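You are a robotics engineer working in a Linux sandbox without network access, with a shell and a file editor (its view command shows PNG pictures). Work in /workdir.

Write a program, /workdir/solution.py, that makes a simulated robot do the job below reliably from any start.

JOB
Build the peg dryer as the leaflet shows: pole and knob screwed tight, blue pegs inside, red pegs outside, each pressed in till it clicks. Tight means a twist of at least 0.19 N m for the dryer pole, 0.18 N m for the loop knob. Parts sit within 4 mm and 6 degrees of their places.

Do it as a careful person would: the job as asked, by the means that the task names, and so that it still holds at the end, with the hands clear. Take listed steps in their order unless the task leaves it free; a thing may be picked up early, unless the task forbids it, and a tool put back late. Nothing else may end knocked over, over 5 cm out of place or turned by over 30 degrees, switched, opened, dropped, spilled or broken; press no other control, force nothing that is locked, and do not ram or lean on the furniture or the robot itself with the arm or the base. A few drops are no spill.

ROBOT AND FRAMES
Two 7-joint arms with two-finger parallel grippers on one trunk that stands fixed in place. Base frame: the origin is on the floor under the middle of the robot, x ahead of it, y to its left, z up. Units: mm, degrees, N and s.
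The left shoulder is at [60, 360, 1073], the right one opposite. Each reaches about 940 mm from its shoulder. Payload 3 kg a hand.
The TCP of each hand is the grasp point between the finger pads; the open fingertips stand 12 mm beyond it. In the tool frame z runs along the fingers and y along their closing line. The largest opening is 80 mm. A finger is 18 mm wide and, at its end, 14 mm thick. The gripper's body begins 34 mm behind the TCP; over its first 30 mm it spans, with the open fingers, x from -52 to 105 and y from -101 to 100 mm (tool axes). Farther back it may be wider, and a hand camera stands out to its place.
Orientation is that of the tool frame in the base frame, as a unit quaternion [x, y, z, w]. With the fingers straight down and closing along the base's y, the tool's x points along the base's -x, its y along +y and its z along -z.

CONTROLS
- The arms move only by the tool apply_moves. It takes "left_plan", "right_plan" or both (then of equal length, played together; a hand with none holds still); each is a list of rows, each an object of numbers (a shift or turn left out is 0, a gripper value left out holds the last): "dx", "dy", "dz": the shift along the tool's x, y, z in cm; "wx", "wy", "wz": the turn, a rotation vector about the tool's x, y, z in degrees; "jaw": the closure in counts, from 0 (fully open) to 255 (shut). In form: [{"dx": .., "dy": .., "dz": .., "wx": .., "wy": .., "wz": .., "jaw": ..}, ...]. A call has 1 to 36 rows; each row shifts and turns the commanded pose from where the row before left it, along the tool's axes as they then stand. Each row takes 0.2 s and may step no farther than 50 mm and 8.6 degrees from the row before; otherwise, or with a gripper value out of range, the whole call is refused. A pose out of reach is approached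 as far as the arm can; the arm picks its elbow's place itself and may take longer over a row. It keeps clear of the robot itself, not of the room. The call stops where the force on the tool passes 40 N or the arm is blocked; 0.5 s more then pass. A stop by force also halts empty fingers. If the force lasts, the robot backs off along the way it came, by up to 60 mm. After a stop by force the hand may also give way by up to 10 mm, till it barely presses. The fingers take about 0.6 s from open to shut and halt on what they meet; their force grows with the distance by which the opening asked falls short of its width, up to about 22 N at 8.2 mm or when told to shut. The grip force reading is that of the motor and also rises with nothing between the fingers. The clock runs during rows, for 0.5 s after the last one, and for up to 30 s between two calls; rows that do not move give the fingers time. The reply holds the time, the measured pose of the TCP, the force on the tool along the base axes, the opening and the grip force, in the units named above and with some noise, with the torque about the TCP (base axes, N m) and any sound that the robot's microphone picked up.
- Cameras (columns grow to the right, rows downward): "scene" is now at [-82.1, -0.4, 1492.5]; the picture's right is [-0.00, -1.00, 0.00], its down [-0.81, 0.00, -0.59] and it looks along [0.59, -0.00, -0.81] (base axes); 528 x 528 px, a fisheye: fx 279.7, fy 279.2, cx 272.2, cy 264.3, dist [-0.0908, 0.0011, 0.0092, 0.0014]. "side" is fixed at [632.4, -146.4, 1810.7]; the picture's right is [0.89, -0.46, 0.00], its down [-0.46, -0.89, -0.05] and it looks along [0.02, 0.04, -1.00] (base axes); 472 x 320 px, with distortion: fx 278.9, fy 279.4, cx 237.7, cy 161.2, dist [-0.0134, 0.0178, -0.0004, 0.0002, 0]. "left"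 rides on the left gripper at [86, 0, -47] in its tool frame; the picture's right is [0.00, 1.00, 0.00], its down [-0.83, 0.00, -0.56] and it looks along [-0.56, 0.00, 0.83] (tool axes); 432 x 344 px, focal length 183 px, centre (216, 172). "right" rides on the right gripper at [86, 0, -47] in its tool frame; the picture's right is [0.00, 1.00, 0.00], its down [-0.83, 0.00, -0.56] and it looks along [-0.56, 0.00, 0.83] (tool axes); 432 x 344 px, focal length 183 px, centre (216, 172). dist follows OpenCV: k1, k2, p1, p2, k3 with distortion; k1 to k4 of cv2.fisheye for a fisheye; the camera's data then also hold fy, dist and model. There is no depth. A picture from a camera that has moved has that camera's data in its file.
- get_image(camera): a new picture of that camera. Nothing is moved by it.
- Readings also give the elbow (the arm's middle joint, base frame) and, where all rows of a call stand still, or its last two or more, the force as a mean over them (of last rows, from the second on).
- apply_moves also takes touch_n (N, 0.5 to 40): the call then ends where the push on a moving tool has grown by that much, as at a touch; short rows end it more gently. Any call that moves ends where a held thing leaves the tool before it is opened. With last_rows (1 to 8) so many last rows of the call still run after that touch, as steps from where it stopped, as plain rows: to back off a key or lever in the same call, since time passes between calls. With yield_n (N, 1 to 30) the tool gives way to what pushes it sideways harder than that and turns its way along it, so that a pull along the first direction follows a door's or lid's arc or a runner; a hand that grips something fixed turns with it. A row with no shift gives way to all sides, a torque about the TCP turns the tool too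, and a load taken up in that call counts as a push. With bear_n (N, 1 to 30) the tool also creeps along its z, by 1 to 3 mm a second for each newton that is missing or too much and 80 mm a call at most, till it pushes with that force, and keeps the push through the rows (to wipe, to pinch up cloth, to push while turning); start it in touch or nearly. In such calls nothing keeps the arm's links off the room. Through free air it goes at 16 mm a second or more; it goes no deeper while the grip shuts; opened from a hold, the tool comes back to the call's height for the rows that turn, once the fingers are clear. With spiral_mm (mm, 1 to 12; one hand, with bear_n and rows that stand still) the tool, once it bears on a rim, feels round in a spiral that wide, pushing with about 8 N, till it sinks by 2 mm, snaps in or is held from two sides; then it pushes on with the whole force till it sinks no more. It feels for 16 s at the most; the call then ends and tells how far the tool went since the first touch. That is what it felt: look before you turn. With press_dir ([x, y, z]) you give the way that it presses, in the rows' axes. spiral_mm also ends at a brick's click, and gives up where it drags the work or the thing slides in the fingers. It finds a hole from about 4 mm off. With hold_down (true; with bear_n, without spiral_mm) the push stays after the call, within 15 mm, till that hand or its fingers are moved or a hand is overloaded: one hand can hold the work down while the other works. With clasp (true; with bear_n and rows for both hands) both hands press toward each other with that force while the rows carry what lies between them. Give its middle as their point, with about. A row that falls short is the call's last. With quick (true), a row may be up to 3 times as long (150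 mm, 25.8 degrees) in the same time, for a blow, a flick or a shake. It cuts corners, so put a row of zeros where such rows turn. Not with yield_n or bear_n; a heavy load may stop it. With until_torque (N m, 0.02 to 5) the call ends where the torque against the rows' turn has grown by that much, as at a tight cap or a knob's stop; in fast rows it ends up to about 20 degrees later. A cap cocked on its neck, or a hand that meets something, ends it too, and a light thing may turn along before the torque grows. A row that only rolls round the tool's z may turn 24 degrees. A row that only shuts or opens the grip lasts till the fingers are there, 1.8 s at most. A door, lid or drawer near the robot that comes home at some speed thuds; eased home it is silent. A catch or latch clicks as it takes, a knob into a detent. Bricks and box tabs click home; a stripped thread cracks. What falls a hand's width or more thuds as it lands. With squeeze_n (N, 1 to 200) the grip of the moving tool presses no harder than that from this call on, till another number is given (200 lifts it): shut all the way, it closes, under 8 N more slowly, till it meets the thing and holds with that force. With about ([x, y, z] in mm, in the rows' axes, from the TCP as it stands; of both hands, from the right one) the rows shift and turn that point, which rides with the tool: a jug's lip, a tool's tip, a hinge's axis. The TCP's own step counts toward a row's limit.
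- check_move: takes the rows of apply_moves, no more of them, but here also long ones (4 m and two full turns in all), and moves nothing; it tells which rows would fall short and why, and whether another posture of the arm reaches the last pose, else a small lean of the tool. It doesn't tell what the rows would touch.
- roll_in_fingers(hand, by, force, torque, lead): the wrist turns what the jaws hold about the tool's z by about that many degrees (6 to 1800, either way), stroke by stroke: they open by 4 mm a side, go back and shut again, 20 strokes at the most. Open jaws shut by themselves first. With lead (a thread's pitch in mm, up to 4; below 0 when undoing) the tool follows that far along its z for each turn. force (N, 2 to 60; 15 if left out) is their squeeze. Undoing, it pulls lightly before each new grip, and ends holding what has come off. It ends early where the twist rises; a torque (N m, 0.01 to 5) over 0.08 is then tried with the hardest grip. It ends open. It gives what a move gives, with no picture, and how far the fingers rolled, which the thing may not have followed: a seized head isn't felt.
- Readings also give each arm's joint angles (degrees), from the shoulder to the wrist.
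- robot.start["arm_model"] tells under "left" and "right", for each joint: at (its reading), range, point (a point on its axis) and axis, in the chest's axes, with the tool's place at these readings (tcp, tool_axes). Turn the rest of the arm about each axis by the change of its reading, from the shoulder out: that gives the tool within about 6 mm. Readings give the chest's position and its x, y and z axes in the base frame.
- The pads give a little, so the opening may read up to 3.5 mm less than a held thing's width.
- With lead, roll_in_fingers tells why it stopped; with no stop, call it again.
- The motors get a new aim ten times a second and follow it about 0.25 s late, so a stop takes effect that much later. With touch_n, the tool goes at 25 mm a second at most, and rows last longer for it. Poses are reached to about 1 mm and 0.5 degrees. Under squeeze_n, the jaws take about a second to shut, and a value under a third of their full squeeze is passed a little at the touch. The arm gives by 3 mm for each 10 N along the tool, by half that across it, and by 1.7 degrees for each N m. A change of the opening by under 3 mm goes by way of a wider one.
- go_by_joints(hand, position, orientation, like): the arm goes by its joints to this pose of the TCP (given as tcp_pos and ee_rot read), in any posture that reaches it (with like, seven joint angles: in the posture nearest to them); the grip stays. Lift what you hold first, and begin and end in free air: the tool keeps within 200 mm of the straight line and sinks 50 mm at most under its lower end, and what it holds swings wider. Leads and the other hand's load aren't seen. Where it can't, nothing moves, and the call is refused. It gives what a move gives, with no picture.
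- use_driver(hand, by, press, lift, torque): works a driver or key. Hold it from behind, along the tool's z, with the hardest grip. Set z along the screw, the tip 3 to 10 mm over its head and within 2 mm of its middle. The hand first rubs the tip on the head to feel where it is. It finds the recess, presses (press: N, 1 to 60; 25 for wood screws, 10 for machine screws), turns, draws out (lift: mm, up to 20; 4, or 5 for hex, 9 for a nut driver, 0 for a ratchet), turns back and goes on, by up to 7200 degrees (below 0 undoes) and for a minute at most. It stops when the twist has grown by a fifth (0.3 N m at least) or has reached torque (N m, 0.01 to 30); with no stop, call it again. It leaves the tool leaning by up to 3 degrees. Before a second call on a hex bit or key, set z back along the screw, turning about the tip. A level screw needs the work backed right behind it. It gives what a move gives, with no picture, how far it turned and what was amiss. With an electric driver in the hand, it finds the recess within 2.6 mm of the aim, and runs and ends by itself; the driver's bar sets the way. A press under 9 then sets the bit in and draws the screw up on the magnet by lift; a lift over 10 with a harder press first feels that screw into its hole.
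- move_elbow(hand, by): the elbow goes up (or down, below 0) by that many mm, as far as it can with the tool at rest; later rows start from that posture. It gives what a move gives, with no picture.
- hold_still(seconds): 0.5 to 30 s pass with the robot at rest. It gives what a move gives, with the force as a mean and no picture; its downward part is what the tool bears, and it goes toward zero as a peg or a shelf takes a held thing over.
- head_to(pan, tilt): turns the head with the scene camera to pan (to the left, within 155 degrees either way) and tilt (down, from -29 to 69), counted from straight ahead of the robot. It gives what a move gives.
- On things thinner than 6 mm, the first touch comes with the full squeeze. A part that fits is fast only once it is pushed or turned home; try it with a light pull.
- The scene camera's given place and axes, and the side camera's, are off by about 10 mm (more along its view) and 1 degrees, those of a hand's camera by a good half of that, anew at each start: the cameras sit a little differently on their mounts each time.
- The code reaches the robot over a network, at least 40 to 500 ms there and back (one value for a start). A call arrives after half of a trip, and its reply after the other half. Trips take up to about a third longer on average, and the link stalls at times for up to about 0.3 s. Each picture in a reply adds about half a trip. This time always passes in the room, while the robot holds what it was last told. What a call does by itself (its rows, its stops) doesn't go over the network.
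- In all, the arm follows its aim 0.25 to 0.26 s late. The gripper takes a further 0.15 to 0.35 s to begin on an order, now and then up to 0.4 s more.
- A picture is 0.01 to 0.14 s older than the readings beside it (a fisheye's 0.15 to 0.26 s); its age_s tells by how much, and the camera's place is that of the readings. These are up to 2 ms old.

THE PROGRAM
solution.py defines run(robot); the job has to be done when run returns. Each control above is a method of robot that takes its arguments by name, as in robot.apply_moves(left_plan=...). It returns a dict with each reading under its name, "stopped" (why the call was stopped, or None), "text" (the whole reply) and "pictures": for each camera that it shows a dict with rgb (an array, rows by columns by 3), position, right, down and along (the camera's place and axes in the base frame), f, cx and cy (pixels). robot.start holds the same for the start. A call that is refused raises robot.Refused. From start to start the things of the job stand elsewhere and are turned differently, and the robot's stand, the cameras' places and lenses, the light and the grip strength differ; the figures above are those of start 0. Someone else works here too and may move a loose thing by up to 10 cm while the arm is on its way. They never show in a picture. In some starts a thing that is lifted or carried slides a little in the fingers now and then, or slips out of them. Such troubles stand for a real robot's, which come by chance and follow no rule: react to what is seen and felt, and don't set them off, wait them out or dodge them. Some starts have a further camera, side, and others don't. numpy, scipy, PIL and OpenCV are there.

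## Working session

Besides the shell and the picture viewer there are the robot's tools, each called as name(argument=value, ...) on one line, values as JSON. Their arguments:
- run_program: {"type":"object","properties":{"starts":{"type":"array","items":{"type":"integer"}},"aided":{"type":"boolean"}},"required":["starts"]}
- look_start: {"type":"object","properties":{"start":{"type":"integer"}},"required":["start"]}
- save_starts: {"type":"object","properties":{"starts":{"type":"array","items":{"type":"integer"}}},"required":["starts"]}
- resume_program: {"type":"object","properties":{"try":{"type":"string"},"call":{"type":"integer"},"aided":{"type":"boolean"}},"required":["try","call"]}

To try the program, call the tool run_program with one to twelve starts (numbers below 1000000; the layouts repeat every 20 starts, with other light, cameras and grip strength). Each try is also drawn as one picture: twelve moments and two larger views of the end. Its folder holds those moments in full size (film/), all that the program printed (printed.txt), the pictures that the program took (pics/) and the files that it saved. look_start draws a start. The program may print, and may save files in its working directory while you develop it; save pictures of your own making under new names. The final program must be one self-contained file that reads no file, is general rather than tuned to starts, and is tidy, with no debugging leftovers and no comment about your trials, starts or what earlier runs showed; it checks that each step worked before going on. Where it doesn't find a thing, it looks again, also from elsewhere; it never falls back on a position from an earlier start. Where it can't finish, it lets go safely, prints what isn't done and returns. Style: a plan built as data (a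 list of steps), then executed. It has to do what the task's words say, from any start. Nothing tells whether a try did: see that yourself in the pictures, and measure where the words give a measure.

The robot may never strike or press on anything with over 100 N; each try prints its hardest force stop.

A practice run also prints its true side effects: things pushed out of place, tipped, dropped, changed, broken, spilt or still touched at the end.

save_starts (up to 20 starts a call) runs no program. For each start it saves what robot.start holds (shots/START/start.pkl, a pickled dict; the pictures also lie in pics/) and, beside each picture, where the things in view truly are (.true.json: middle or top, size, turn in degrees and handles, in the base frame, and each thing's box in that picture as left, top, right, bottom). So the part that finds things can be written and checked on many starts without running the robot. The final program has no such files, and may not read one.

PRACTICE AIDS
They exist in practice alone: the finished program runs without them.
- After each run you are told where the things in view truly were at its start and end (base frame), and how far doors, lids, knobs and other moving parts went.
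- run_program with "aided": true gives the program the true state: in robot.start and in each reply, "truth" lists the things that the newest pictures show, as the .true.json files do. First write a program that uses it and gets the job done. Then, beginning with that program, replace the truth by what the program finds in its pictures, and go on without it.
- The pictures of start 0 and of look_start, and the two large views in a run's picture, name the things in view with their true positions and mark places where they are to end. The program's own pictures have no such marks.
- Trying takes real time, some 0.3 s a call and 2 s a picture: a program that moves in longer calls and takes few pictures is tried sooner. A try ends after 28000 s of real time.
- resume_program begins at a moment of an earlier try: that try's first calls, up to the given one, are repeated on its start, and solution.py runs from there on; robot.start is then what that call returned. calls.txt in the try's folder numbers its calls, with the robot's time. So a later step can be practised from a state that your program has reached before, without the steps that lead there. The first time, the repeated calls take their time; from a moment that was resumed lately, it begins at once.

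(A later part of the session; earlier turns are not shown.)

run_program(starts=[16,17,18,19], aided=true)

```text
start 16: the program ran to its end; ended at 920 s after 323 calls; force stops 0; side effects: none; picture: runs/024_start16/film.png
truly, at the start (base frame, mm): weighted foot middle [761.0, -37.0, 767.0], turned -90.0 degrees; drip dish middle [823.0, -262.0, 758.0], turned -90.0 degrees; square hub middle [630.0, 127.0, 760.0], turned -90.0 degrees; lock disc middle [629.0, 222.0, 753.0], turned -90.0 degrees; dryer arm middle [716.0, 242.0, 766.0], turned -90.0 degrees; dryer arm middle [768.0, 243.0, 766.0], turned -90.0 degrees; dryer arm middle [820.0, 243.0, 766.0], turned -90.0 degrees; dryer arm middle [872.0, 243.0, 766.0], turned -90.0 degrees; dryer pole middle [834.0, -412.0, 855.0], turned -90.0 degrees; loop knob middle [628.0, 311.0, 770.0], turned -90.0 degrees; fork peg middle [626.0, -371.0, 790.0], turned -90.0 degrees; fork peg middle [671.0, -371.0, 790.0], turned -90.0 degrees; fork peg middle [625.0, -281.0, 790.0], turned -90.0 degrees; fork peg middle [670.0, -236.0, 790.0], turned -90.0 degrees; fork peg middle [626.0, -326.0, 790.0], turned -90.0 degrees; fork peg middle [671.0, -326.0, 790.0], turned -90.0 degrees
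truly, at the end (base frame, mm): weighted foot middle [660.0, -34.0, 767.0], turned -93.0 degrees; drip dish middle [660.0, -34.0, 772.0], turned -90.0 degrees; square hub middle [661.0, -33.0, 922.0], turned -118.0 degrees; lock disc middle [629.0, 221.0, 753.0], turned -90.0 degrees; dryer arm middle [740.0, -57.0, 760.0], turned -107.0 degrees; dryer arm middle [725.0, -68.0, 928.0], turned -28.0 degrees; dryer arm middle [596.0, 1.0, 928.0], turned 152.0 degrees; dryer arm middle [695.0, 31.0, 928.0], turned 62.0 degrees; dryer pole middle [660.0, -34.0, 870.0], turned -27.0 degrees; loop knob middle [628.0, 311.0, 770.0], turned -90.0 degrees; fork peg middle [626.0, -371.0, 790.0], turned -90.0 degrees; fork peg middle [671.0, -371.0, 790.0], turned -90.0 degrees; fork peg middle [625.0, -281.0, 790.0], turned -90.0 degrees; fork peg middle [670.0, -236.0, 790.0], turned -90.0 degrees; fork peg middle [626.0, -326.0, 790.0], turned -90.0 degrees; fork peg middle [671.0, -326.0, 790.0], turned -90.0 degrees
, -0.1] T [0.0, -0.01, 0.0] w 79.8 q7 -58 sw -7 
  #312 look left
  #313 t890 L16 [681.5, -31.7, 1024.7] yaw -178 tilt 0.2 F [-0.1, 0.8, 0.4] T [0.0, 0.0, 0.0] w 79.8 q7 -145 sw 3 
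  #314 look left
    dryer 0.5s table 748.15 {'foot': 0.68, 'dish': 0.55, 'pole': 0.73, 'hub': 0.74, 'arm': 0.92} ft[659.9 -33.9] pe[659.7 -33.7] hb[660.1 -33.5 911.  -27.9   1. ] (est-true [-0.3  0.3 -1.2] tilt 0) YAWS foot -93.0 hub -118.0 pole -27.0 knob -90.0
    dryer 0.6s table 748.13 {'foot': 0.68, 'dish': 0.54, 'pole': 0.73, 'hub': 0.75, 'arm': 0.92} ft[660. -34.] pe[659.7 -33.7] hb[660.1 -33.5 911.1 -28.    1. ] (est-true [-0.3  0.3 -1.3] tilt 0) YAWS foot -93.0 hub -118.0 pole -27.0 knob -90.0
    plan 0.5s None
put arm 4 in: the arm can't be gripped where it lies
  #315 t895 L9 [680.9, -32.4, 1064.3] yaw -178 tilt 0.2 F [0.3, 0.3, 0.9] T [0.0, -0.01, -0.01] w 79.8 q7 -146 sw 2 
  #316 t901 L26 [638.9, -38.0, 1027.1] yaw 11 tilt 0.3 F [1.1, 0.5, 0.0] T [-0.03, 0.03, 0.0] w 79.8 q7 38 sw -16 
  #317 look left
  #318 t905 L15 [651.4, 5.7, 1021.2] yaw -78 tilt 10.4 F [0.8, 1.0, 0.4] T [0.05, -0.01, 0.02] w 79.8 q7 -58 sw -6 
  #319 look left
  #320 t909 L16 [681.9, -33.2, 1027.1] yaw -178 tilt 0.4 F [0.9, 0.3, 0.1] T [0.03, 0.01, 0.01] w 79.8 q7 -146 sw -1 
  #321 look left
    dryer 0.5s table 748.23 {'foot': 0.69, 'dish': 0.55, 'pole': 0.68, 'hub': 0.74, 'arm': 0.95} ft[660. -34.] pe[659.8 -33.6] hb[660.1 -33.4 911.2 -27.9   1.1] (est-true [-0.2  0.4 -1.2] tilt 0) YAWS foot -93.0 hub -118.0 pole -27.0 knob -90.0
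    dryer 0.5s table 748.29 {'foot': 0.69, 'dish': 0.56, 'pole': 0.68, 'hub': 0.72, 'arm': 0.95} ft[659.9 -34. ] pe[659.8 -33.6] hb[660.1 -33.4 911.2 -27.9   1.2] (est-true [-0.2  0.4 -1.1] tilt 0) YAWS foot -93.0 hub -118.0 pole -27.0 knob -90.0
    plan 0.5s None
put arm 4 in: the arm can't be gripped where it lies
  #322 t914 L10 [680.1, -33.2, 1066.1] yaw -178 tilt 0.4 F [0.7, -0.4, -0.2] T [0.01, 0.04, 0.03] w 79.8 q7 -146 sw 0 
  #323 t919 L24 [470.7, 400.6, 1048.0] yaw -0 tilt 0.3 F [-0.6, -1.1, 0.3] T [-0.03, -0.04, -0.01] w 79.8 q7 1 sw 8 
Not done: put arm 4 in; lay the disc on; start the knob on its thread; screw the knob down; tighten the knob; measure the arms; press in the blue peg on arm 1; press in the blue peg on arm 2; press in the blue peg on arm 3; press in the blue peg on arm 4; press in the red peg on arm 1; press in the red peg on arm 2; press in the red peg on arm 3; press in the red peg on arm 4; take the hands away
== END t 919 cpu 282

start 17: the program ran to its end; ended at 714 s after 250 calls; force stops 0; side effects: none; picture: runs/024_start17/film.png
truly, at the start (base frame, mm): weighted foot middle [756.0, -28.0, 767.0], turned -91.0 degrees; drip dish middle [812.0, -255.0, 758.0], turned -91.0 degrees; square hub middle [630.0, 139.0, 760.0], turned -91.0 degrees; lock disc middle [632.0, 234.0, 753.0], turned -91.0 degrees; dryer arm middle [719.0, 252.0, 766.0], turned -91.0 degrees; dryer arm middle [771.0, 251.0, 766.0], turned -91.0 degrees; dryer arm middle [823.0, 250.0, 766.0], turned -91.0 degrees; dryer arm middle [875.0, 249.0, 766.0], turned -91.0 degrees; dryer pole middle [819.0, -405.0, 855.0], turned -91.0 degrees; loop knob middle [634.0, 324.0, 770.0], turned -91.0 degrees; fork peg middle [612.0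, -358.0, 790.0], turned -91.0 degrees; fork peg middle [657.0, -359.0, 790.0], turned -91.0 degrees; fork peg middle [614.0, -268.0, 790.0], turned -91.0 degrees; fork peg middle [660.0, -224.0, 790.0], turned -91.0 degrees; fork peg middle [613.0, -313.0, 790.0], turned -91.0 degrees; fork peg middle [658.0, -314.0, 790.0], turned -91.0 degrees
truly, at the end (base frame, mm): weighted foot middle [660.0, -30.0, 767.0], turned -97.0 degrees; drip dish middle [661.0, -30.0, 772.0], turned -97.0 degrees; square hub middle [661.0, -30.0, 922.0], turned -121.0 degrees; lock disc middle [632.0, 234.0, 753.0], turned -91.0 degrees; dryer arm middle [699.0, 32.0, 928.0], turned 59.0 degrees; dryer arm middle [723.0, -69.0, 928.0], turned -31.0 degrees; dryer arm middle [598.0, 8.0, 928.0], turned 149.0 degrees; dryer arm middle [623.0, -93.0, 928.0], turned -121.0 degrees; dryer pole middle [660.0, -30.0, 870.0], turned -45.0 degrees; loop knob middle [634.0, 324.0, 770.0], turned -91.0 degrees; fork peg middle [612.0, -358.0, 790.0], turned -91.0 degrees; fork peg middle [657.0, -359.0, 790.0], turned -91.0 degrees; fork peg middle [614.0, -268.0, 790.0], turned -91.0 degrees; fork peg middle [660.0, -224.0, 790.0], turned -91.0 degrees; fork peg middle [613.0, -313.0, 790.0], turned -91.0 degrees; fork peg middle [658.0, -314.0, 790.0], turned -91.0 degrees
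left cost 0 width 22 yaw -91 lean 0
  #239 t690 L10 [826.1, 288.1, 843.6] yaw -91 tilt 0.4 F [-0.5, -0.2, -0.6] T [-0.01, 0.02, 0.01] w 37.9 q7 -79 sw 16 
  #240 look left
    locate arm moved 0.32 scores 1.0 1.0 any 0.98 supports [1.0, 1.0] [826.54 306.25 751.48 -90.6 ] (est-true [-0.1 -0.7  0.1] tilt 0)
  #241 t695 L15 [825.8, 288.1, 782.5] yaw -91 tilt 0.4 F [-0.6, 0.4, 0.3] T [0.01, -0.01, 0.03] w 37.9 q7 -79 sw 16 
  #242 look left
    locate arm moved 0.34 scores 1.0 1.0 any 0.91 supports [0.98, 0.98] [826.6  305.91 751.47 -90.59] (est-true [-0.  -1.1  0.1] tilt 0)
  #243 t697 L5 [826.6, 289.2, 793.0] yaw -91 tilt 0.3 F [0.2, 0.1, -1.3] T [0.0, 0.03, 0.0] w 21.2 q7 -79 sw 16 
  #244 t704 L25 [643.2, -61.5, 988.7] yaw -121 tilt 0.1 F [-0.7, -0.2, 0.5] T [-0.05, -0.02, 0.02] w 21.2 q7 -76 sw 19 
  #245 look left
    load True scores 0.72 0.91 supports [0.67, 0.88] [0.09 0.71 3.53] SLID hold-anchor [ 0.  0.  0.  0.  0. -0.] (est-true [-0.7 -0.5 -0.4] tilt 4) 0.2s
    dryer 0.2s table 748.49 {'foot': 0.99, 'dish': 0.8, 'pole': 0.88, 'hub': 0.86, 'arm': 0.98} ft[659.8 -30.7] pe[660.3 -29.8] hb[660.5 -30.5 910.9 -31.7   0.3] (est-true [ 0.3  0.2 -0.7] tilt 0) YAWS foot -97.0 hub -122.0 pole -45.0 knob -91.0
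  #246 t706 L3 [642.4, -61.4, 989.6] yaw -121 tilt 3.7 F [-0.5, 0.6, -1.6] T [-0.03, -0.01, 0.01] w 21.2 q7 -78 sw 19 
  #247 look left
    load True scores 0.89 0.89 supports [0.88, 0.88] [-0.04  0.02 -0.01]  hold-anchor [-0.01 -0.05  0.01 -0.04 -0.01  0.02] (est-true [-0.1 -0.4 -0.3] tilt 0) 0.2s
    dryer 0.2s table 748.47 {'foot': 1.0, 'dish': 0.8, 'pole': 0.95, 'hub': 0.78, 'arm': 0.98} ft[659.8 -30.9] pe[660.4 -29.9] hb[660.5 -30.6 910.8 -31.6   0.3] (est-true [ 0.5  0.1 -0.7] tilt 0) YAWS foot -97.0 hub -122.0 pole -45.0 knob -91.0
  #248 t711 L18 TOUCH [642.5, -61.9, 947.2] yaw -121 tilt 3.7 F [0.4, 0.0, 0.2] T [0.04, 0.0, -0.01] w 21.2 q7 -78 sw 20 
    lowered arm off [ 0.61 -0.76 -0.42]
  #249 t713 L7 [643.1, -58.5, 1008.1] yaw -121 tilt 3.7 F [-0.1, -1.2, -0.9] T [-0.01, -0.01, -0.04] w 38.2 q7 -79 sw 18 
  #250 look left
    dryer 0.2s table 748.46 {'foot': 1.0, 'dish': 0.77, 'pole': 0.81, 'hub': 0.88, 'arm': 0.99} ft[659.8 -30.9] pe[660.6 -29.8] hb[660.6 -30.7 910.8 -31.3   0.3] (est-true [ 0.6  0.2 -0.8] tilt 0) YAWS foot -97.0 hub -121.0 pole -45.0 knob -91.0
    seated arm 4 1.0 score 0.91 [0. 0. 1. 0. 0. 0.] (est-true [-0.2 -0.1 -0.4] tilt 3)
done: put arm 4 in
== STEP 14 lay the disc on (call 250, t 713, cpu 273)
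== END t 713 cpu 273

start 18: the program ran to its end; ended at 1667 s after 486 calls; force stops 0; side effects: dryer arm on the floor; picture: runs/024_start18/film.png
truly, at the start (base frame, mm): weighted foot middle [758.0, -20.0, 767.0], turned -89.0 degrees; drip dish middle [821.0, -244.0, 758.0], turned -89.0 degrees; square hub middle [625.0, 143.0, 760.0], turned -89.0 degrees; lock disc middle [624.0, 238.0, 753.0], turned -89.0 degrees; dryer arm middle [711.0, 259.0, 766.0], turned -89.0 degrees; dryer arm middle [763.0, 260.0, 766.0], turned -89.0 degrees; dryer arm middle [815.0, 261.0, 766.0], turned -89.0 degrees; dryer arm middle [867.0, 262.0, 766.0], turned -89.0 degrees; dryer pole middle [834.0, -394.0, 855.0], turned -89.0 degrees; loop knob middle [622.0, 328.0, 770.0], turned -89.0 degrees; fork peg middle [625.0, -355.0, 790.0], turned -89.0 degrees; fork peg middle [670.0, -354.0, 790.0], turned -89.0 degrees; fork peg middle [624.0, -265.0, 790.0], turned -89.0 degrees; fork peg middle [668.0, -219.0, 790.0], turned -89.0 degrees; fork peg middle [625.0, -310.0, 790.0], turned -89.0 degrees; fork peg middle [670.0, -309.0, 790.0], turned -89.0 degrees
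truly, at the end (base frame, mm): weighted foot middle [800.0, -190.0, 767.0], turned -91.0 degrees; drip dish middle [800.0, -191.0, 772.0], turned -89.0 degrees; square hub middle [801.0, -190.0, 922.0], turned -118.0 degrees; lock disc middle [624.0, 238.0, 753.0], turned -89.0 degrees; dryer arm middle [865.0, -225.0, 928.0], turned -28.0 degrees; dryer arm middle [736.0, -155.0, 928.0], turned 152.0 degrees; dryer arm middle [836.0, -126.0, 928.0], turned 62.0 degrees; dryer arm middle [205.0, -343.0, 11.0], turned 175.0 degrees; dryer pole middle [800.0, -190.0, 870.0], turned -25.0 degrees; loop knob middle [622.0, 328.0, 770.0], turned -89.0 degrees; fork peg middle [624.0, -355.0, 790.0], turned -90.0 degrees; fork peg middle [668.0, -354.0, 790.0], turned -90.0 degrees; fork peg middle [623.0, -265.0, 790.0], turned -90.0 degrees; fork peg middle [668.0, -220.0, 790.0], turned -90.0 degrees; fork peg middle [623.0, -310.0, 790.0], turned -90.0 degrees; fork peg middle [668.0, -310.0, 790.0], turned -89.0 degrees
.7, 0.6, -7.6] T [-0.01, -0.08, -0.03] w 7.0 q7 -116 sw -13 
  #474 t1638 R7 [798.8, -189.4, 1025.3] yaw 135 tilt 0.2 F [-0.2, -0.3, -0.5] T [0.04, -0.01, -0.04] w 23.6 q7 -117 sw -14 
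  #475 t1643 R23 [781.2, -179.0, 1026.7] yaw -32 tilt 0.3 F [-0.7, 0.8, -0.8] T [0.0, 0.0, 0.01] w 80.0 q7 44 sw 6 
  #476 look right
  #477 t1647 R15 [778.4, -224.1, 1021.3] yaw 58 tilt 10.2 F [0.4, -0.7, -0.1] T [-0.03, -0.03, -0.01] w 80.0 q7 -50 sw -4 
  #478 look right
  #479 t1651 R16 [818.6, -198.3, 1026.3] yaw 158 tilt 0.0 F [-0.4, 0.0, -0.2] T [0.01, 0.01, -0.03] w 80.0 q7 -140 sw -17 
  #480 look right
    dryer 0.7s table 748.40 {'foot': 0.92, 'dish': 0.73, 'pole': 0.83, 'hub': 0.96, 'arm': 0.88} ft[ 800.2 -190.2] pe[ 800.2 -190.2] hb[ 800.4 -190.4  911.2  -28.3    0.4] (est-true [ 0.3 -0.2 -0.8] tilt 0) YAWS foot -91.0 hub -118.0 pole -25.0 knob -89.0
    dryer 0.6s table 748.33 {'foot': 0.91, 'dish': 0.73, 'pole': 0.84, 'hub': 0.94, 'arm': 0.88} ft[ 800.2 -190.2] pe[ 800.3 -190.2] hb[ 800.4 -190.3  911.1  -28.2    0.3] (est-true [ 0.3 -0.2 -0.9] tilt 0) YAWS foot -91.0 hub -118.0 pole -25.0 knob -89.0
    carried dryer to [ 800. -190.] [ 800.21 -190.2   767.89]
    plan 0.1s None
put arm 4 in: no arm is to be seen where it can be gripped
  #481 t1653 R2 [818.6, -198.4, 1026.5] yaw 158 tilt 0.0 F [0.8, 0.2, -0.9] T [0.01, 0.04, -0.01] w 80.0 q7 -140 sw -17 
  #482 t1658 R22 [470.1, -400.0, 1048.7] yaw 0 tilt 0.1 F [0.7, -0.2, 0.4] T [0.04, 0.01, 0.0] w 80.0 q7 -9 sw 3 
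put arm 4 in: the dryer can't be looked at
  #483 t1661 L10 [469.4, 399.9, 1087.1] yaw 0 tilt 0.2 F [0.2, 0.9, -0.2] T [0.01, -0.02, -0.01] w 80.1 q7 -4 sw 3 
put arm 4 in: the dryer can't be looked at
  #484 t1663 L9 [469.2, 399.9, 1127.5] yaw 0 tilt 0.1 F [-0.5, 0.4, -0.6] T [0.01, -0.01, -0.03] w 80.1 q7 -4 sw 3 
put arm 4 in: the dryer can't be looked at
  #485 t1666 L9 [469.2, 400.1, 1167.2] yaw 0 tilt 0.2 F [-0.4, 0.8, 0.2] T [-0.01, -0.01, 0.0] w 80.1 q7 -4 sw 3 
  #486 t1667 L5 [469.2, 401.0, 1048.8] yaw 0 tilt 0.1 F [0.3, 0.6, -0.1] T [-0.01, 0.01, -0.03] w 80.1 q7 -4 sw 2 
Not done: put arm 4 in; lay the disc on; start the knob on its thread; screw the knob down; tighten the knob; measure the arms; press in the blue peg on arm 1; press in the blue peg on arm 2; press in the blue peg on arm 3; press in the blue peg on arm 4; press in the red peg on arm 1; press in the red peg on arm 2; press in the red peg on arm 3; press in the red peg on arm 4; take the hands away
== END t 1667 cpu 1281

start 19: the program ran to its end; ended at 781 s after 275 calls; force stops 0; side effects: none; picture: runs/024_start19/film.png
truly, at the start (base frame, mm): weighted foot middle [759.0, -36.0, 767.0], turned -89.0 degrees; drip dish middle [823.0, -260.0, 758.0], turned -89.0 degrees; square hub middle [626.0, 127.0, 760.0], turned -89.0 degrees; lock disc middle [624.0, 221.0, 753.0], turned -89.0 degrees; dryer arm middle [710.0, 243.0, 766.0], turned -89.0 degrees; dryer arm middle [762.0, 244.0, 766.0], turned -89.0 degrees; dryer arm middle [814.0, 245.0, 766.0], turned -89.0 degrees; dryer arm middle [866.0, 246.0, 766.0], turned -89.0 degrees; dryer pole middle [836.0, -409.0, 855.0], turned -89.0 degrees; loop knob middle [622.0, 311.0, 770.0], turned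 -89.0 degrees; fork peg middle [628.0, -371.0, 790.0], turned -89.0 degrees; fork peg middle [673.0, -370.0, 790.0], turned -89.0 degrees; fork peg middle [626.0, -281.0, 790.0], turned -89.0 degrees; fork peg middle [670.0, -235.0, 790.0], turned -89.0 degrees; fork peg middle [627.0, -326.0, 790.0], turned -89.0 degrees; fork peg middle [672.0, -325.0, 790.0], turned -89.0 degrees
truly, at the end (base frame, mm): weighted foot middle [658.0, -31.0, 767.0], turned -96.0 degrees; drip dish middle [659.0, -31.0, 772.0], turned -95.0 degrees; square hub middle [658.0, -31.0, 922.0], turned -118.0 degrees; lock disc middle [624.0, 221.0, 753.0], turned -89.0 degrees; dryer arm middle [693.0, 33.0, 928.0], turned 62.0 degrees; dryer arm middle [722.0, -66.0, 928.0], turned -28.0 degrees; dryer arm middle [593.0, 3.0, 928.0], turned 152.0 degrees; dryer arm middle [623.0, -96.0, 928.0], turned -118.0 degrees; dryer pole middle [658.0, -31.0, 870.0], turned -30.0 degrees; loop knob middle [622.0, 311.0, 770.0], turned -89.0 degrees; fork peg middle [628.0, -371.0, 790.0], turned -89.0 degrees; fork peg middle [673.0, -370.0, 790.0], turned -89.0 degrees; fork peg middle [626.0, -281.0, 790.0], turned -89.0 degrees; fork peg middle [670.0, -235.0, 790.0], turned -89.0 degrees; fork peg middle [627.0, -326.0, 790.0], turned -89.0 degrees; fork peg middle [672.0, -325.0, 790.0], turned -89.0 degrees
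. ] tilt 0)
    polish 0.65 level arm [765. 266. 766.] tilt 0 (est-true [-0.2 20.5 -0.2] tilt 0)
    polish 0.66 free arm [765. 263. 766.] tilt 0 (est-true [-0.1 17.9  0. ] tilt 0)
    polish 0.64 level arm [765. 264. 766.] tilt 0 (est-true [-0.1 19.5 -0.2] tilt 0)
    polish 0.63 free arm [765. 266. 766.] tilt 0 (est-true [-0.2 20.7  0.1] tilt 0)
    polish 0.93 free arm [766. 245. 766.] tilt 0 (est-true [ 0.5 -0.2  0. ] tilt 0)
    identify 18.6s missing 0 arm [765. 245. 766.] tilt 0
    plan 0.0s arm [765. 245. 766.] tilt 0 left cost 0 width 22 yaw -88 lean 0
  #266 t761 L11 [764.4, 281.3, 843.5] yaw -88 tilt 0.2 F [0.3, -0.3, 0.6] T [0.03, 0.01, 0.04] w 38.3 q7 -78 sw 7 
  #267 look left
    locate arm moved 0.21 scores 1.0 1.0 any 0.98 supports [0.97, 0.97] [763.46 299.82 751.6  -88.04] (est-true [ 0.3 -0.2  0. ] tilt 0)
  #268 t765 L14 [764.5, 281.7, 782.9] yaw -88 tilt 0.4 F [-0.3, -0.8, 0.6] T [-0.01, -0.03, -0.04] w 38.3 q7 -77 sw 6 
  #269 look left
    locate arm moved 0.96 scores 1.0 1.0 any 0.91 supports [1.0, 1.0] [763.62 298.88 751.52 -88.02] (est-true [ 0.5 -1.1 -0. ] tilt 0)
  #270 t768 L6 [763.5, 281.5, 803.2] yaw -88 tilt 0.4 F [-0.4, 0.6, -0.6] T [-0.01, 0.05, 0.0] w 21.2 q7 -77 sw 7 
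  #271 t774 L24 [642.1, -62.8, 988.5] yaw -117 tilt 0.4 F [-0.5, 0.6, -0.9] T [0.02, -0.02, 0.0] w 21.2 q7 -73 sw 14 
  #272 look left
    load True scores 0.79 0.79 supports [0.88, 0.89] [-0.22  0.46 -0.1 ]  hold-anchor [ 0.02  0.02  0.29  0.11 -0.04  0.42] (est-true [-0.1 -0.6 -0.6] tilt 0) 0.2s
    dryer 0.2s table 748.30 {'foot': 0.94, 'dish': 0.66, 'pole': 0.74, 'hub': 0.92, 'arm': 1.0} ft[658.3 -30.5] pe[658.7 -30.6] hb[657.8 -30.8 910.8 -26.4   0.1] (est-true [ 0.7  0.4 -1.2] tilt 0) YAWS foot -96.0 hub -116.0 pole -30.0 knob -89.0
  #273 t778 L18 TOUCH [641.4, -63.0, 947.2] yaw -116 tilt 0.4 F [0.1, 1.1, 0.6] T [0.03, 0.01, 0.03] w 21.2 q7 -72 sw 14 
    lowered arm off [-0.74 -0.6  -0.29]
  #274 t780 L7 [641.9, -62.2, 1005.7] yaw -116 tilt 0.4 F [0.3, 0.1, -0.5] T [-0.04, 0.0, -0.01] w 38.1 q7 -73 sw 13 
  #275 look left
    dryer 0.2s table 748.29 {'foot': 0.98, 'dish': 0.64, 'pole': 0.81, 'hub': 0.97, 'arm': 0.98} ft[658.2 -30.6] pe[658.6 -30.5] hb[657.9 -31.  910.8 -28.1   0.2] (est-true [ 0.6  0.5 -1.2] tilt 0) YAWS foot -96.0 hub -118.0 pole -30.0 knob -89.0
    seated arm 4 1.5 score 0.93 [0.  0.  1.5 0.  0.  0. ] (est-true [ 0.4  0.6 -0.5] tilt 3)
done: put arm 4 in
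== STEP 14 lay the disc on (call 275, t 780, cpu 380)
== END t 780 cpu 380
```

```bash
cd /workdir && for s in 16 17 18 19; do echo "--- $s"; grep -E '^[^ ]|^    (plan|identify|resting|carried|route)' runs/024_start$s/printed.txt | grep -v '^done' | sed -n '/STEP 9/,$p'; done
```

```text
--- 16
== STEP 9 put the hub on (call 110, t 255, cpu 31)
    plan 0.1s hub [630. 126. 760.] tilt 0 left cost 0 width 56 yaw -180 lean 0
== STEP 10 put arm 1 in (call 122, t 283, cpu 32)
    plan 0.4s arm [716. 242. 766.] tilt 0 left cost 0 width 22 yaw -90 lean 0
!!!! INJECTED DROP arm row 13 at [ 690.77  -50.26 1000.36]
put arm 1 in: the part slipped out of the fingers
    identify 11.3s missing 0 arm [740. -58. 759.] tilt 90
    plan 0.4s arm [768. 243. 766.] tilt 0 left cost 0 width 22 yaw -89 lean 0
== STEP 11 put arm 2 in (call 154, t 398, cpu 108)
    plan 0.1s arm [820. 243. 766.] tilt 0 left cost 0 width 22 yaw -90 lean 0
== STEP 12 put arm 3 in (call 165, t 422, cpu 110)
    plan 0.7s arm [872. 243. 766.] tilt 0 left cost 40 width 24 yaw -90 lean 16
    resting place 0.0s arm [716. 242. 776.] tilt 0 lean 16
    identify 21.1s missing 0 arm [717. 242. 766.] tilt 0
    plan 0.1s arm [717. 242. 766.] tilt 0 left cost 0 width 22 yaw -89 lean 0
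!!!! INJECTED DROP arm row 14 at [682.95  42.72 960.61]
put arm 3 in: the part slipped out of the fingers
    identify 17.9s missing 0 arm [722. 119. 763.] tilt 180
    plan 1.7s arm [722. 119. 763.] tilt 180 left cost 12 width 22 yaw -192 lean 30
    resting place 0.0s arm [705. 446. 820.] tilt 90 lean 60
    identify 13.3s missing 0 arm [706. 445. 801.] tilt 90
    plan 0.7s arm [706. 445. 801.] tilt 90 left cost 0 width 22 yaw 91 lean 45
    resting place 0.0s arm [768. 243. 776.] tilt 0 lean 45
    identify 24.5s missing 0 arm [768. 242. 766.] tilt 0
    plan 0.1s arm [768. 242. 766.] tilt 0 left cost 0 width 22 yaw -90 lean 0
== STEP 13 put arm 4 in (call 258, t 739, cpu 264)
    plan 0.6s None
put arm 4 in: the arm can't be gripped where it lies
    plan 0.6s None
put arm 4 in: the arm can't be gripped where it lies
    plan 0.6s None
put arm 4 in: the arm can't be gripped where it lies
    plan 0.6s None
put arm 4 in: the arm can't be gripped where it lies
    plan 0.6s None
put arm 4 in: the arm can't be gripped where it lies
    plan 0.5s None
put arm 4 in: the arm can't be gripped where it lies
    plan 0.5s None
put arm 4 in: the arm can't be gripped where it lies
    plan 0.5s None
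put arm 4 in: the arm can't be gripped where it lies
    plan 0.5s None
put arm 4 in: the arm can't be gripped where it lies
    plan 0.5s None
put arm 4 in: the arm can't be gripped where it lies
Not done: put arm 4 in; lay the disc on; start the knob on its thread; screw the knob down; tighten the knob; measure the arms; press in the blue peg on arm 1; press in the blue peg on arm 2; press in the blue peg on arm 3; press in the blue peg on arm 4; press in the red peg on arm 1; press in the red peg on arm 2; press in the red peg on arm 3; press in the red peg on arm 4; take the hands away
== END t 919 cpu 282
--- 17
== STEP 9 put the hub on (call 110, t 262, cpu 31)
    plan 0.1s hub [629. 139. 760.] tilt 0 left cost 0 width 56 yaw -181 lean 0
== STEP 10 put arm 1 in (call 121, t 290, cpu 32)
    plan 0.4s arm [719. 252. 766.] tilt 0 left cost 0 width 22 yaw -91 lean 0
!!!! INJECTED DROP arm row 9 at [703.68  81.93 943.61]
put arm 1 in: the part slipped out of the fingers
    identify 14.3s missing 0 arm [726.  58. 755.] tilt 8
    plan 0.2s arm [771. 251. 766.] tilt 0 left cost 0 width 22 yaw -91 lean 0
== STEP 11 put arm 2 in (call 157, t 412, cpu 122)
    plan 0.2s arm [823. 250. 766.] tilt 0 left cost 0 width 22 yaw -91 lean 0
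== STEP 12 put arm 3 in (call 167, t 436, cpu 123)
    plan 0.5s arm [726.  58. 755.] tilt 8 left cost 24 width 22 yaw -56 lean 22
    resting place 0.0s arm [692. 459. 765.] tilt 9 lean 21
    identify 13.2s missing 0 arm [691. 459. 751.] tilt 4
    plan 0.1s arm [691. 459. 751.] tilt 4 left cost 0 width 22 yaw -59 lean 4
== STEP 13 put arm 4 in (call 194, t 517, cpu 140)
    plan 0.2s arm [875. 249. 766.] tilt 0 left cost 40 width 24 yaw 89 lean 16
    resting place 0.0s arm [823. 250. 776.] tilt 0 lean 16
    identify 23.6s missing 0 arm [824. 249. 766.] tilt 0
    plan 0.0s arm [824. 249. 766.] tilt 0 left cost 0 width 22 yaw -91 lean 0
!!!! INJECTED DROP arm row 0 at [824.73 286.28 853.9 ]
put arm 4 in: the part slipped out of the fingers
    identify 25.1s missing 0 arm [826. 252. 766.] tilt 0
    plan 0.0s arm [826. 252. 766.] tilt 0 left cost 0 width 22 yaw -91 lean 0
== STEP 14 lay the disc on (call 250, t 713, cpu 273)
== END t 713 cpu 273
--- 18
== STEP 9 put the hub on (call 132, t 280, cpu 35)
    plan 0.1s hub [625. 143. 760.] tilt 0 left cost 0 width 56 yaw -179 lean 0
!!!! INJECTED DROP hub row 8 at [646.55  33.7  995.35]
put the hub on: the part slipped out of the fingers
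    identify 12.1s missing 0 hub [654.  53. 778.] tilt 58
    plan 0.9s hub [654.  53. 778.] tilt 58 left cost 60 width 56 yaw -98 lean 2
    resting place 0.2s hub [702. 463. 770.] tilt 0 lean 60
    identify 9.8s missing 0 hub [704. 464. 751.] tilt 0
    plan 0.1s hub [704. 464. 751.] tilt 0 left cost 0 width 56 yaw -90 lean 0
== STEP 10 put arm 1 in (call 188, t 425, cpu 71)
    plan 0.4s arm [710. 259. 766.] tilt 0 left cost 0 width 22 yaw -89 lean 0
== STEP 11 put arm 2 in (call 198, t 446, cpu 72)
    plan 0.0s arm [763. 260. 766.] tilt 0 left cost 0 width 22 yaw -89 lean 0
!!!! INJECTED DROP arm row 6 at [717.18 192.6  899.09]
put arm 2 in: the part slipped out of the fingers
    identify 22.6s missing 0 arm [701. 183. 760.] tilt 15
    plan 0.0s arm [701. 183. 760.] tilt 15 left cost 0 width 22 yaw -132 lean 15
== STEP 12 put arm 3 in (call 235, t 569, cpu 170)
    plan 0.0s arm [815. 261. 766.] tilt 0 left cost 0 width 22 yaw -89 lean 0
== STEP 13 put arm 4 in (call 245, t 591, cpu 171)
    plan 0.3s arm [867. 262. 766.] tilt 0 left cost 40 width 24 yaw 91 lean 16
    resting place 0.0s arm [710. 259. 776.] tilt 0 lean 16
    identify 21.5s missing 0 arm [710. 260. 766.] tilt 0
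    plan 0.0s arm [710. 260. 766.] tilt 0 left cost 0 width 22 yaw -89 lean 0
!!!! INJECTED DROP arm row 16 at [ 647.86  -38.27 1041.27]
put arm 4 in: the part slipped out of the fingers
    identify 6.0s missing 1 red peg [ 623. -220.  790.] tilt 0
    identify 8.3s missing 0 arm [635.  36. 960.] tilt 86
    plan 1.4s arm [635.  36. 960.] tilt 86 left cost 12 width 12 yaw -87 lean 36
put arm 4 in: the arm is no longer where it was
    identify 5.1s missing 1 red peg [ 623. -220.  790.] tilt 0
    identify 17.6s missing 1 red peg [ 623. -220.  790.] tilt 0
    identify 17.8s missing 0 arm [728. -77. 954.] tilt 14
    plan 0.5s arm [728. -77. 954.] tilt 14 left cost 18 width 22 yaw -204 lean 17
put arm 4 in: the fingers missed the arm
    identify 6.5s missing 1 red peg [ 623. -220.  790.] tilt 0
    identify 9.0s missing 0 arm [542.  51. 932.] tilt 161
    plan 1.1s arm [542.  51. 932.] tilt 161 left cost 0 width 22 yaw 61 lean 29
put arm 4 in: the arm is no longer where it was
    identify 5.4s missing 1 red peg [ 623. -220.  790.] tilt 0
    identify 11.0s missing 1 red peg [ 623. -220.  790.] tilt 0
    identify 25.0s missing 1 red peg [ 623. -220.  790.] tilt 0
    identify 19.6s missing 0 arm [743. -95. 953.] tilt 180
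    plan 1.7s arm [743. -95. 953.] tilt 180 left cost 12 width 22 yaw -203 lean 30
put arm 4 in: the arm is no longer where it was
    identify 5.7s missing 1 red peg [ 623. -220.  790.] tilt 0
    identify 18.9s missing 0 arm [742. -95. 953.] tilt 180
    plan 1.6s arm [742. -95. 953.] tilt 180 left cost 12 width 22 yaw -203 lean 30
put arm 4 in: the arm is no longer where it was
    identify 6.2s missing 1 red peg [ 623. -220.  790.] tilt 0
    identify 8.6s missing 1 red peg [ 623. -220.  790.] tilt 0
    identify 19.5s missing 0 arm [635. -38. 820.] tilt 90
    plan 0.1s None
    carried dryer to [ 800. -190.] [ 800.21 -190.2   767.89]
    plan 0.1s None
put arm 4 in: no arm is to be seen where it can be gripped
put arm 4 in: the dryer can't be looked at
put arm 4 in: the dryer can't be looked at
put arm 4 in: the dryer can't be looked at
Not done: put arm 4 in; lay the disc on; start the knob on its thread; screw the knob down; tighten the knob; measure the arms; press in the blue peg on arm 1; press in the blue peg on arm 2; press in the blue peg on arm 3; press in the blue peg on arm 4; press in the red peg on arm 1; press in the red peg on arm 2; press in the red peg on arm 3; press in the red peg on arm 4; take the hands away
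== END t 1667 cpu 1281
--- 19
== STEP 9 put the hub on (call 111, t 247, cpu 32)
    plan 0.1s hub [626. 127. 760.] tilt 0 left cost 0 width 56 yaw -179 lean 0
== STEP 10 put arm 1 in (call 122, t 272, cpu 33)
    plan 0.4s arm [711. 243. 766.] tilt 0 left cost 0 width 22 yaw -89 lean 0
!!!! INJECTED DROP arm row 7 at [700.51 116.44 926.47]
put arm 1 in: the part slipped out of the fingers
    identify 12.6s missing 0 arm [723.  76. 755.] tilt 9
    plan 0.2s arm [763. 244. 766.] tilt 0 left cost 0 width 22 yaw -89 lean 0
== STEP 11 put arm 2 in (call 156, t 385, cpu 123)
    plan 0.2s arm [815. 245. 766.] tilt 0 left cost 0 width 22 yaw -89 lean 0
!!!! INJECTED DROP arm row 1 at [801.25 262.8  835.67]
put arm 2 in: the part slipped out of the fingers
    identify 31.5s missing 0 arm [813. 244. 766.] tilt 0
    plan 0.2s arm [813. 244. 766.] tilt 0 left cost 0 width 22 yaw -89 lean 0
== STEP 12 put arm 3 in (call 192, t 517, cpu 236)
    plan 0.5s arm [723.  76. 755.] tilt 9 left cost 12 width 22 yaw -59 lean 6
    resting place 0.0s arm [763. 244. 776.] tilt 0 lean 15
    identify 22.8s missing 0 arm [762. 244. 766.] tilt 0
    plan 0.0s arm [762. 244. 766.] tilt 0 left cost 0 width 22 yaw -89 lean 0
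== STEP 13 put arm 4 in (call 220, t 602, cpu 262)
    plan 0.2s arm [867. 246. 766.] tilt 0 left cost 40 width 24 yaw 91 lean 16
    resting place 0.0s arm [763. 244. 776.] tilt 0 lean 16
    identify 22.2s missing 0 arm [763. 244. 766.] tilt 0
    plan 0.0s arm [763. 244. 766.] tilt 0 left cost 0 width 22 yaw -89 lean 0
!!!! INJECTED DROP arm row 0 at [762.03 281.42 844.46]
put arm 4 in: the part slipped out of the fingers
    identify 18.6s missing 0 arm [765. 245. 766.] tilt 0
    plan 0.0s arm [765. 245. 766.] tilt 0 left cost 0 width 22 yaw -88 lean 0
== STEP 14 lay the disc on (call 275, t 780, cpu 380)
== END t 780 cpu 380
```

```bash
cd /workdir && grep -B3 -H 'left the tool' runs/*/printed.txt | cut -c1-260 | grep -v 'look\|locate' | head -80
```

```text
runs/014_start6/printed.txt-go [721.2 279.  778. ] | t 359.3 left [725.8, 278.9, 792.3] rv [  1.   -1.  -89.8] F [-2.4, 0.9, 25.6] T [-0.01, -0.54, 0.02] w 37.5 g 0.1 
runs/014_start6/printed.txt-jaw 255 | t 360.9 left [725.9, 278.6, 792.5] rv [  1.   -1.  -90.1] F [-2.4, -0.5, 25.3] T [-0.03, -0.33, 0.01] w 21.7 g 23.7 
runs/014_start6/printed.txt-rel [0, 0, 60] | t 362.2 left [721.5, 280.6, 806.5] rv [ -0.1   0.1 -90. ] F [0.3, 1.2, 1.1] T [-0.09, 0.01, -0.03] w 0.2 g 18.6 STOP
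runs/014_start6/printed.txt:     >> stopped in row 2 (left hand): the held thing left the tool; the commanded pose is now the measured one
--
runs/018_start4/printed.txt-  #72 t150 R8 [830.1, -395.2, 957.1] yaw 165 tilt 0.2 F [-0.4, -0.2, -0.2] T [-0.03, -0.01, 0.02] w 11.5 q7 -157.6 
runs/018_start4/printed.txt-    load scan 0.71 [ 0. -2.  0.] {'pole': 0.77}  hold-anchor [-0.06 -0.19 -0.04 -0.04 -0.26  0.01] (est-true [-0.9 -0.1 -0.1] tilt 0) 0.4s
runs/018_start4/printed.txt:  #74 t155 R13 TOUCH [661.1, -29.9, 978.8] yaw -150 tilt 0.5 F [0.0, 0.6, 0.2] T [-0.01, -0.01, 0.0] w 0.2 q7 -164.2 >> stopped in row 13 (right hand): the held thing left the tool; the commanded pose is now the measured one
--
runs/021_start8/printed.txt-  #237 t742 L5 [693.2, 500.4, 780.9] yaw -90 tilt 4.1 F [0.4, -0.1, 0.2] T [0.01, 0.01, 0.04] w 21.1 q7 -90 sw 7 
runs/021_start8/printed.txt:  #238 t745 L21 TOUCH [688.7, 358.3, 839.3] yaw -48 tilt 3.0 F [-0.7, -1.3, 1.2] T [0.04, -0.09, 0.03] w 0.0 q7 -41 sw 3 >> stopped in row 7 (left hand): the held thing left the tool; the commanded pose is now the measured one
--
runs/023_start14/printed.txt-  #106 t274 R5 [675.5, -544.5, 918.5] yaw 150 tilt 0.2 F [0.3, 0.6, -0.7] T [0.01, -0.02, -0.01] w 11.5 q7 -156 sw -15 
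runs/023_start14/printed.txt:  #107 t277 R26 TOUCH [674.1, -498.7, 1009.5] yaw 156 tilt 0.2 F [0.2, 1.0, 0.4] T [-0.08, 0.01, 0.0] w 0.2 q7 -160 sw -12 >> stopped in row 7 (right hand): the held thing left the tool; the commanded pose is now the measured one
```

```bash
cd /workdir && cat dev/lg.sh dev/rep.py; ls runs/024_start18 | head -20; grep -n 'INJECTED' runs/024_start18/printed.txt
```

```text
#!/bin/bash
# lg.sh run from to [cols]
awk -v a="== STEP $2 " -v b="== STEP $(( ${3:-$2} + 1 )) " 'index($0,a)==1{p=1} index($0,b)==1{p=0} p' /workdir/runs/$1/printed.txt | sed -e 's/ tilt / /; s/\[//g; s/\]//g; s/,//g; s/  */ /g' | cut -c1-${4:-200}
"""offline: rebuild job and view from a run's vNNNN.pkl"""
exec(open('/workdir/dev/off.py').read())
_w=open('/workdir/dev/wrap.py').read()
exec(_w[_w.index('def _body'):_w.index('def _flush')])
_st=pickle.load(open('/workdir/shots/0/start.pkl','rb'))
class Fake:
    start=_st
    class Refused(Exception): pass
    def get_image(s,camera): return {'pictures':{camera:s.pic}}
def rd(run): return glob.glob('/workdir/runs/'+run)[0] if '/' not in run else run
def load(run,n,when='before',job=None):
    rec=pickle.load(open('%s/v%04d.pkl'%(rd(run),n),'rb'))
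    pic=dict(rec['pic']); pic['rgb']=cv2.imdecode(np.frombuffer(pic['rgb'],np.uint8),1)
    r=Fake(); r.pic=pic; j=Job(r); _restore(j,rec['before']); h=j.hands[rec['side']]; v=h.look()
    if when=='after':
        _restore(j,rec['after'])
        if h.load and v.load: v.load.pose=v.tool@h.hold
    if job: v.hand=job.hands[rec['side']]
    v.raw=pic['rgb']; v.name='%s:%d'%(run[:11],n); v.truth=rec['truth']
    return j,v
def looks(run): return sorted(int(f[-8:-4]) for f in glob.glob(rd(run)+'/v*.pkl'))
def draw(run,ns,out='/tmp/o.png',cols=2,S=2,when='after',half=None,centre=None,bare=False):
    ims=[]
    for n in ns:
        j,v=load(run,n,when); bodies=[] if bare else [b for b in j.bodies if b.shape.colour]+v.riders[2:]
        ims.append(overlay(v,bodies,j.bodies,S=S,half=half,centre=centre))
    sheet(ims,out,cols)
if __name__=='__main__' and len(sys.argv)>2 and sys.argv[0].endswith('rep.py'):
    o=dict(a.split('=') for a in sys.argv[2:] if '=' in a)
    draw(sys.argv[1],[int(a) for a in sys.argv[2:] if '=' not in a],**{k:(v if k in('out','when') else eval(v)) for k,v in o.items()})
calls.txt
film
film.png
pics
printed.txt
s00.pkl
s01.pkl
s02.pkl
s03.pkl
s04.pkl
s05.pkl
s06.pkl
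s07.pkl
s08.pkl
s09.pkl
s10.pkl
s11.pkl
s12.pkl
s13.pkl
solution.py
234:!!!! INJECTED DROP hub row 8 at [646.55  33.7  995.35]
348:!!!! INJECTED DROP arm row 6 at [717.18 192.6  899.09]
476:!!!! INJECTED DROP arm row 16 at [ 647.86  -38.27 1041.27]
```

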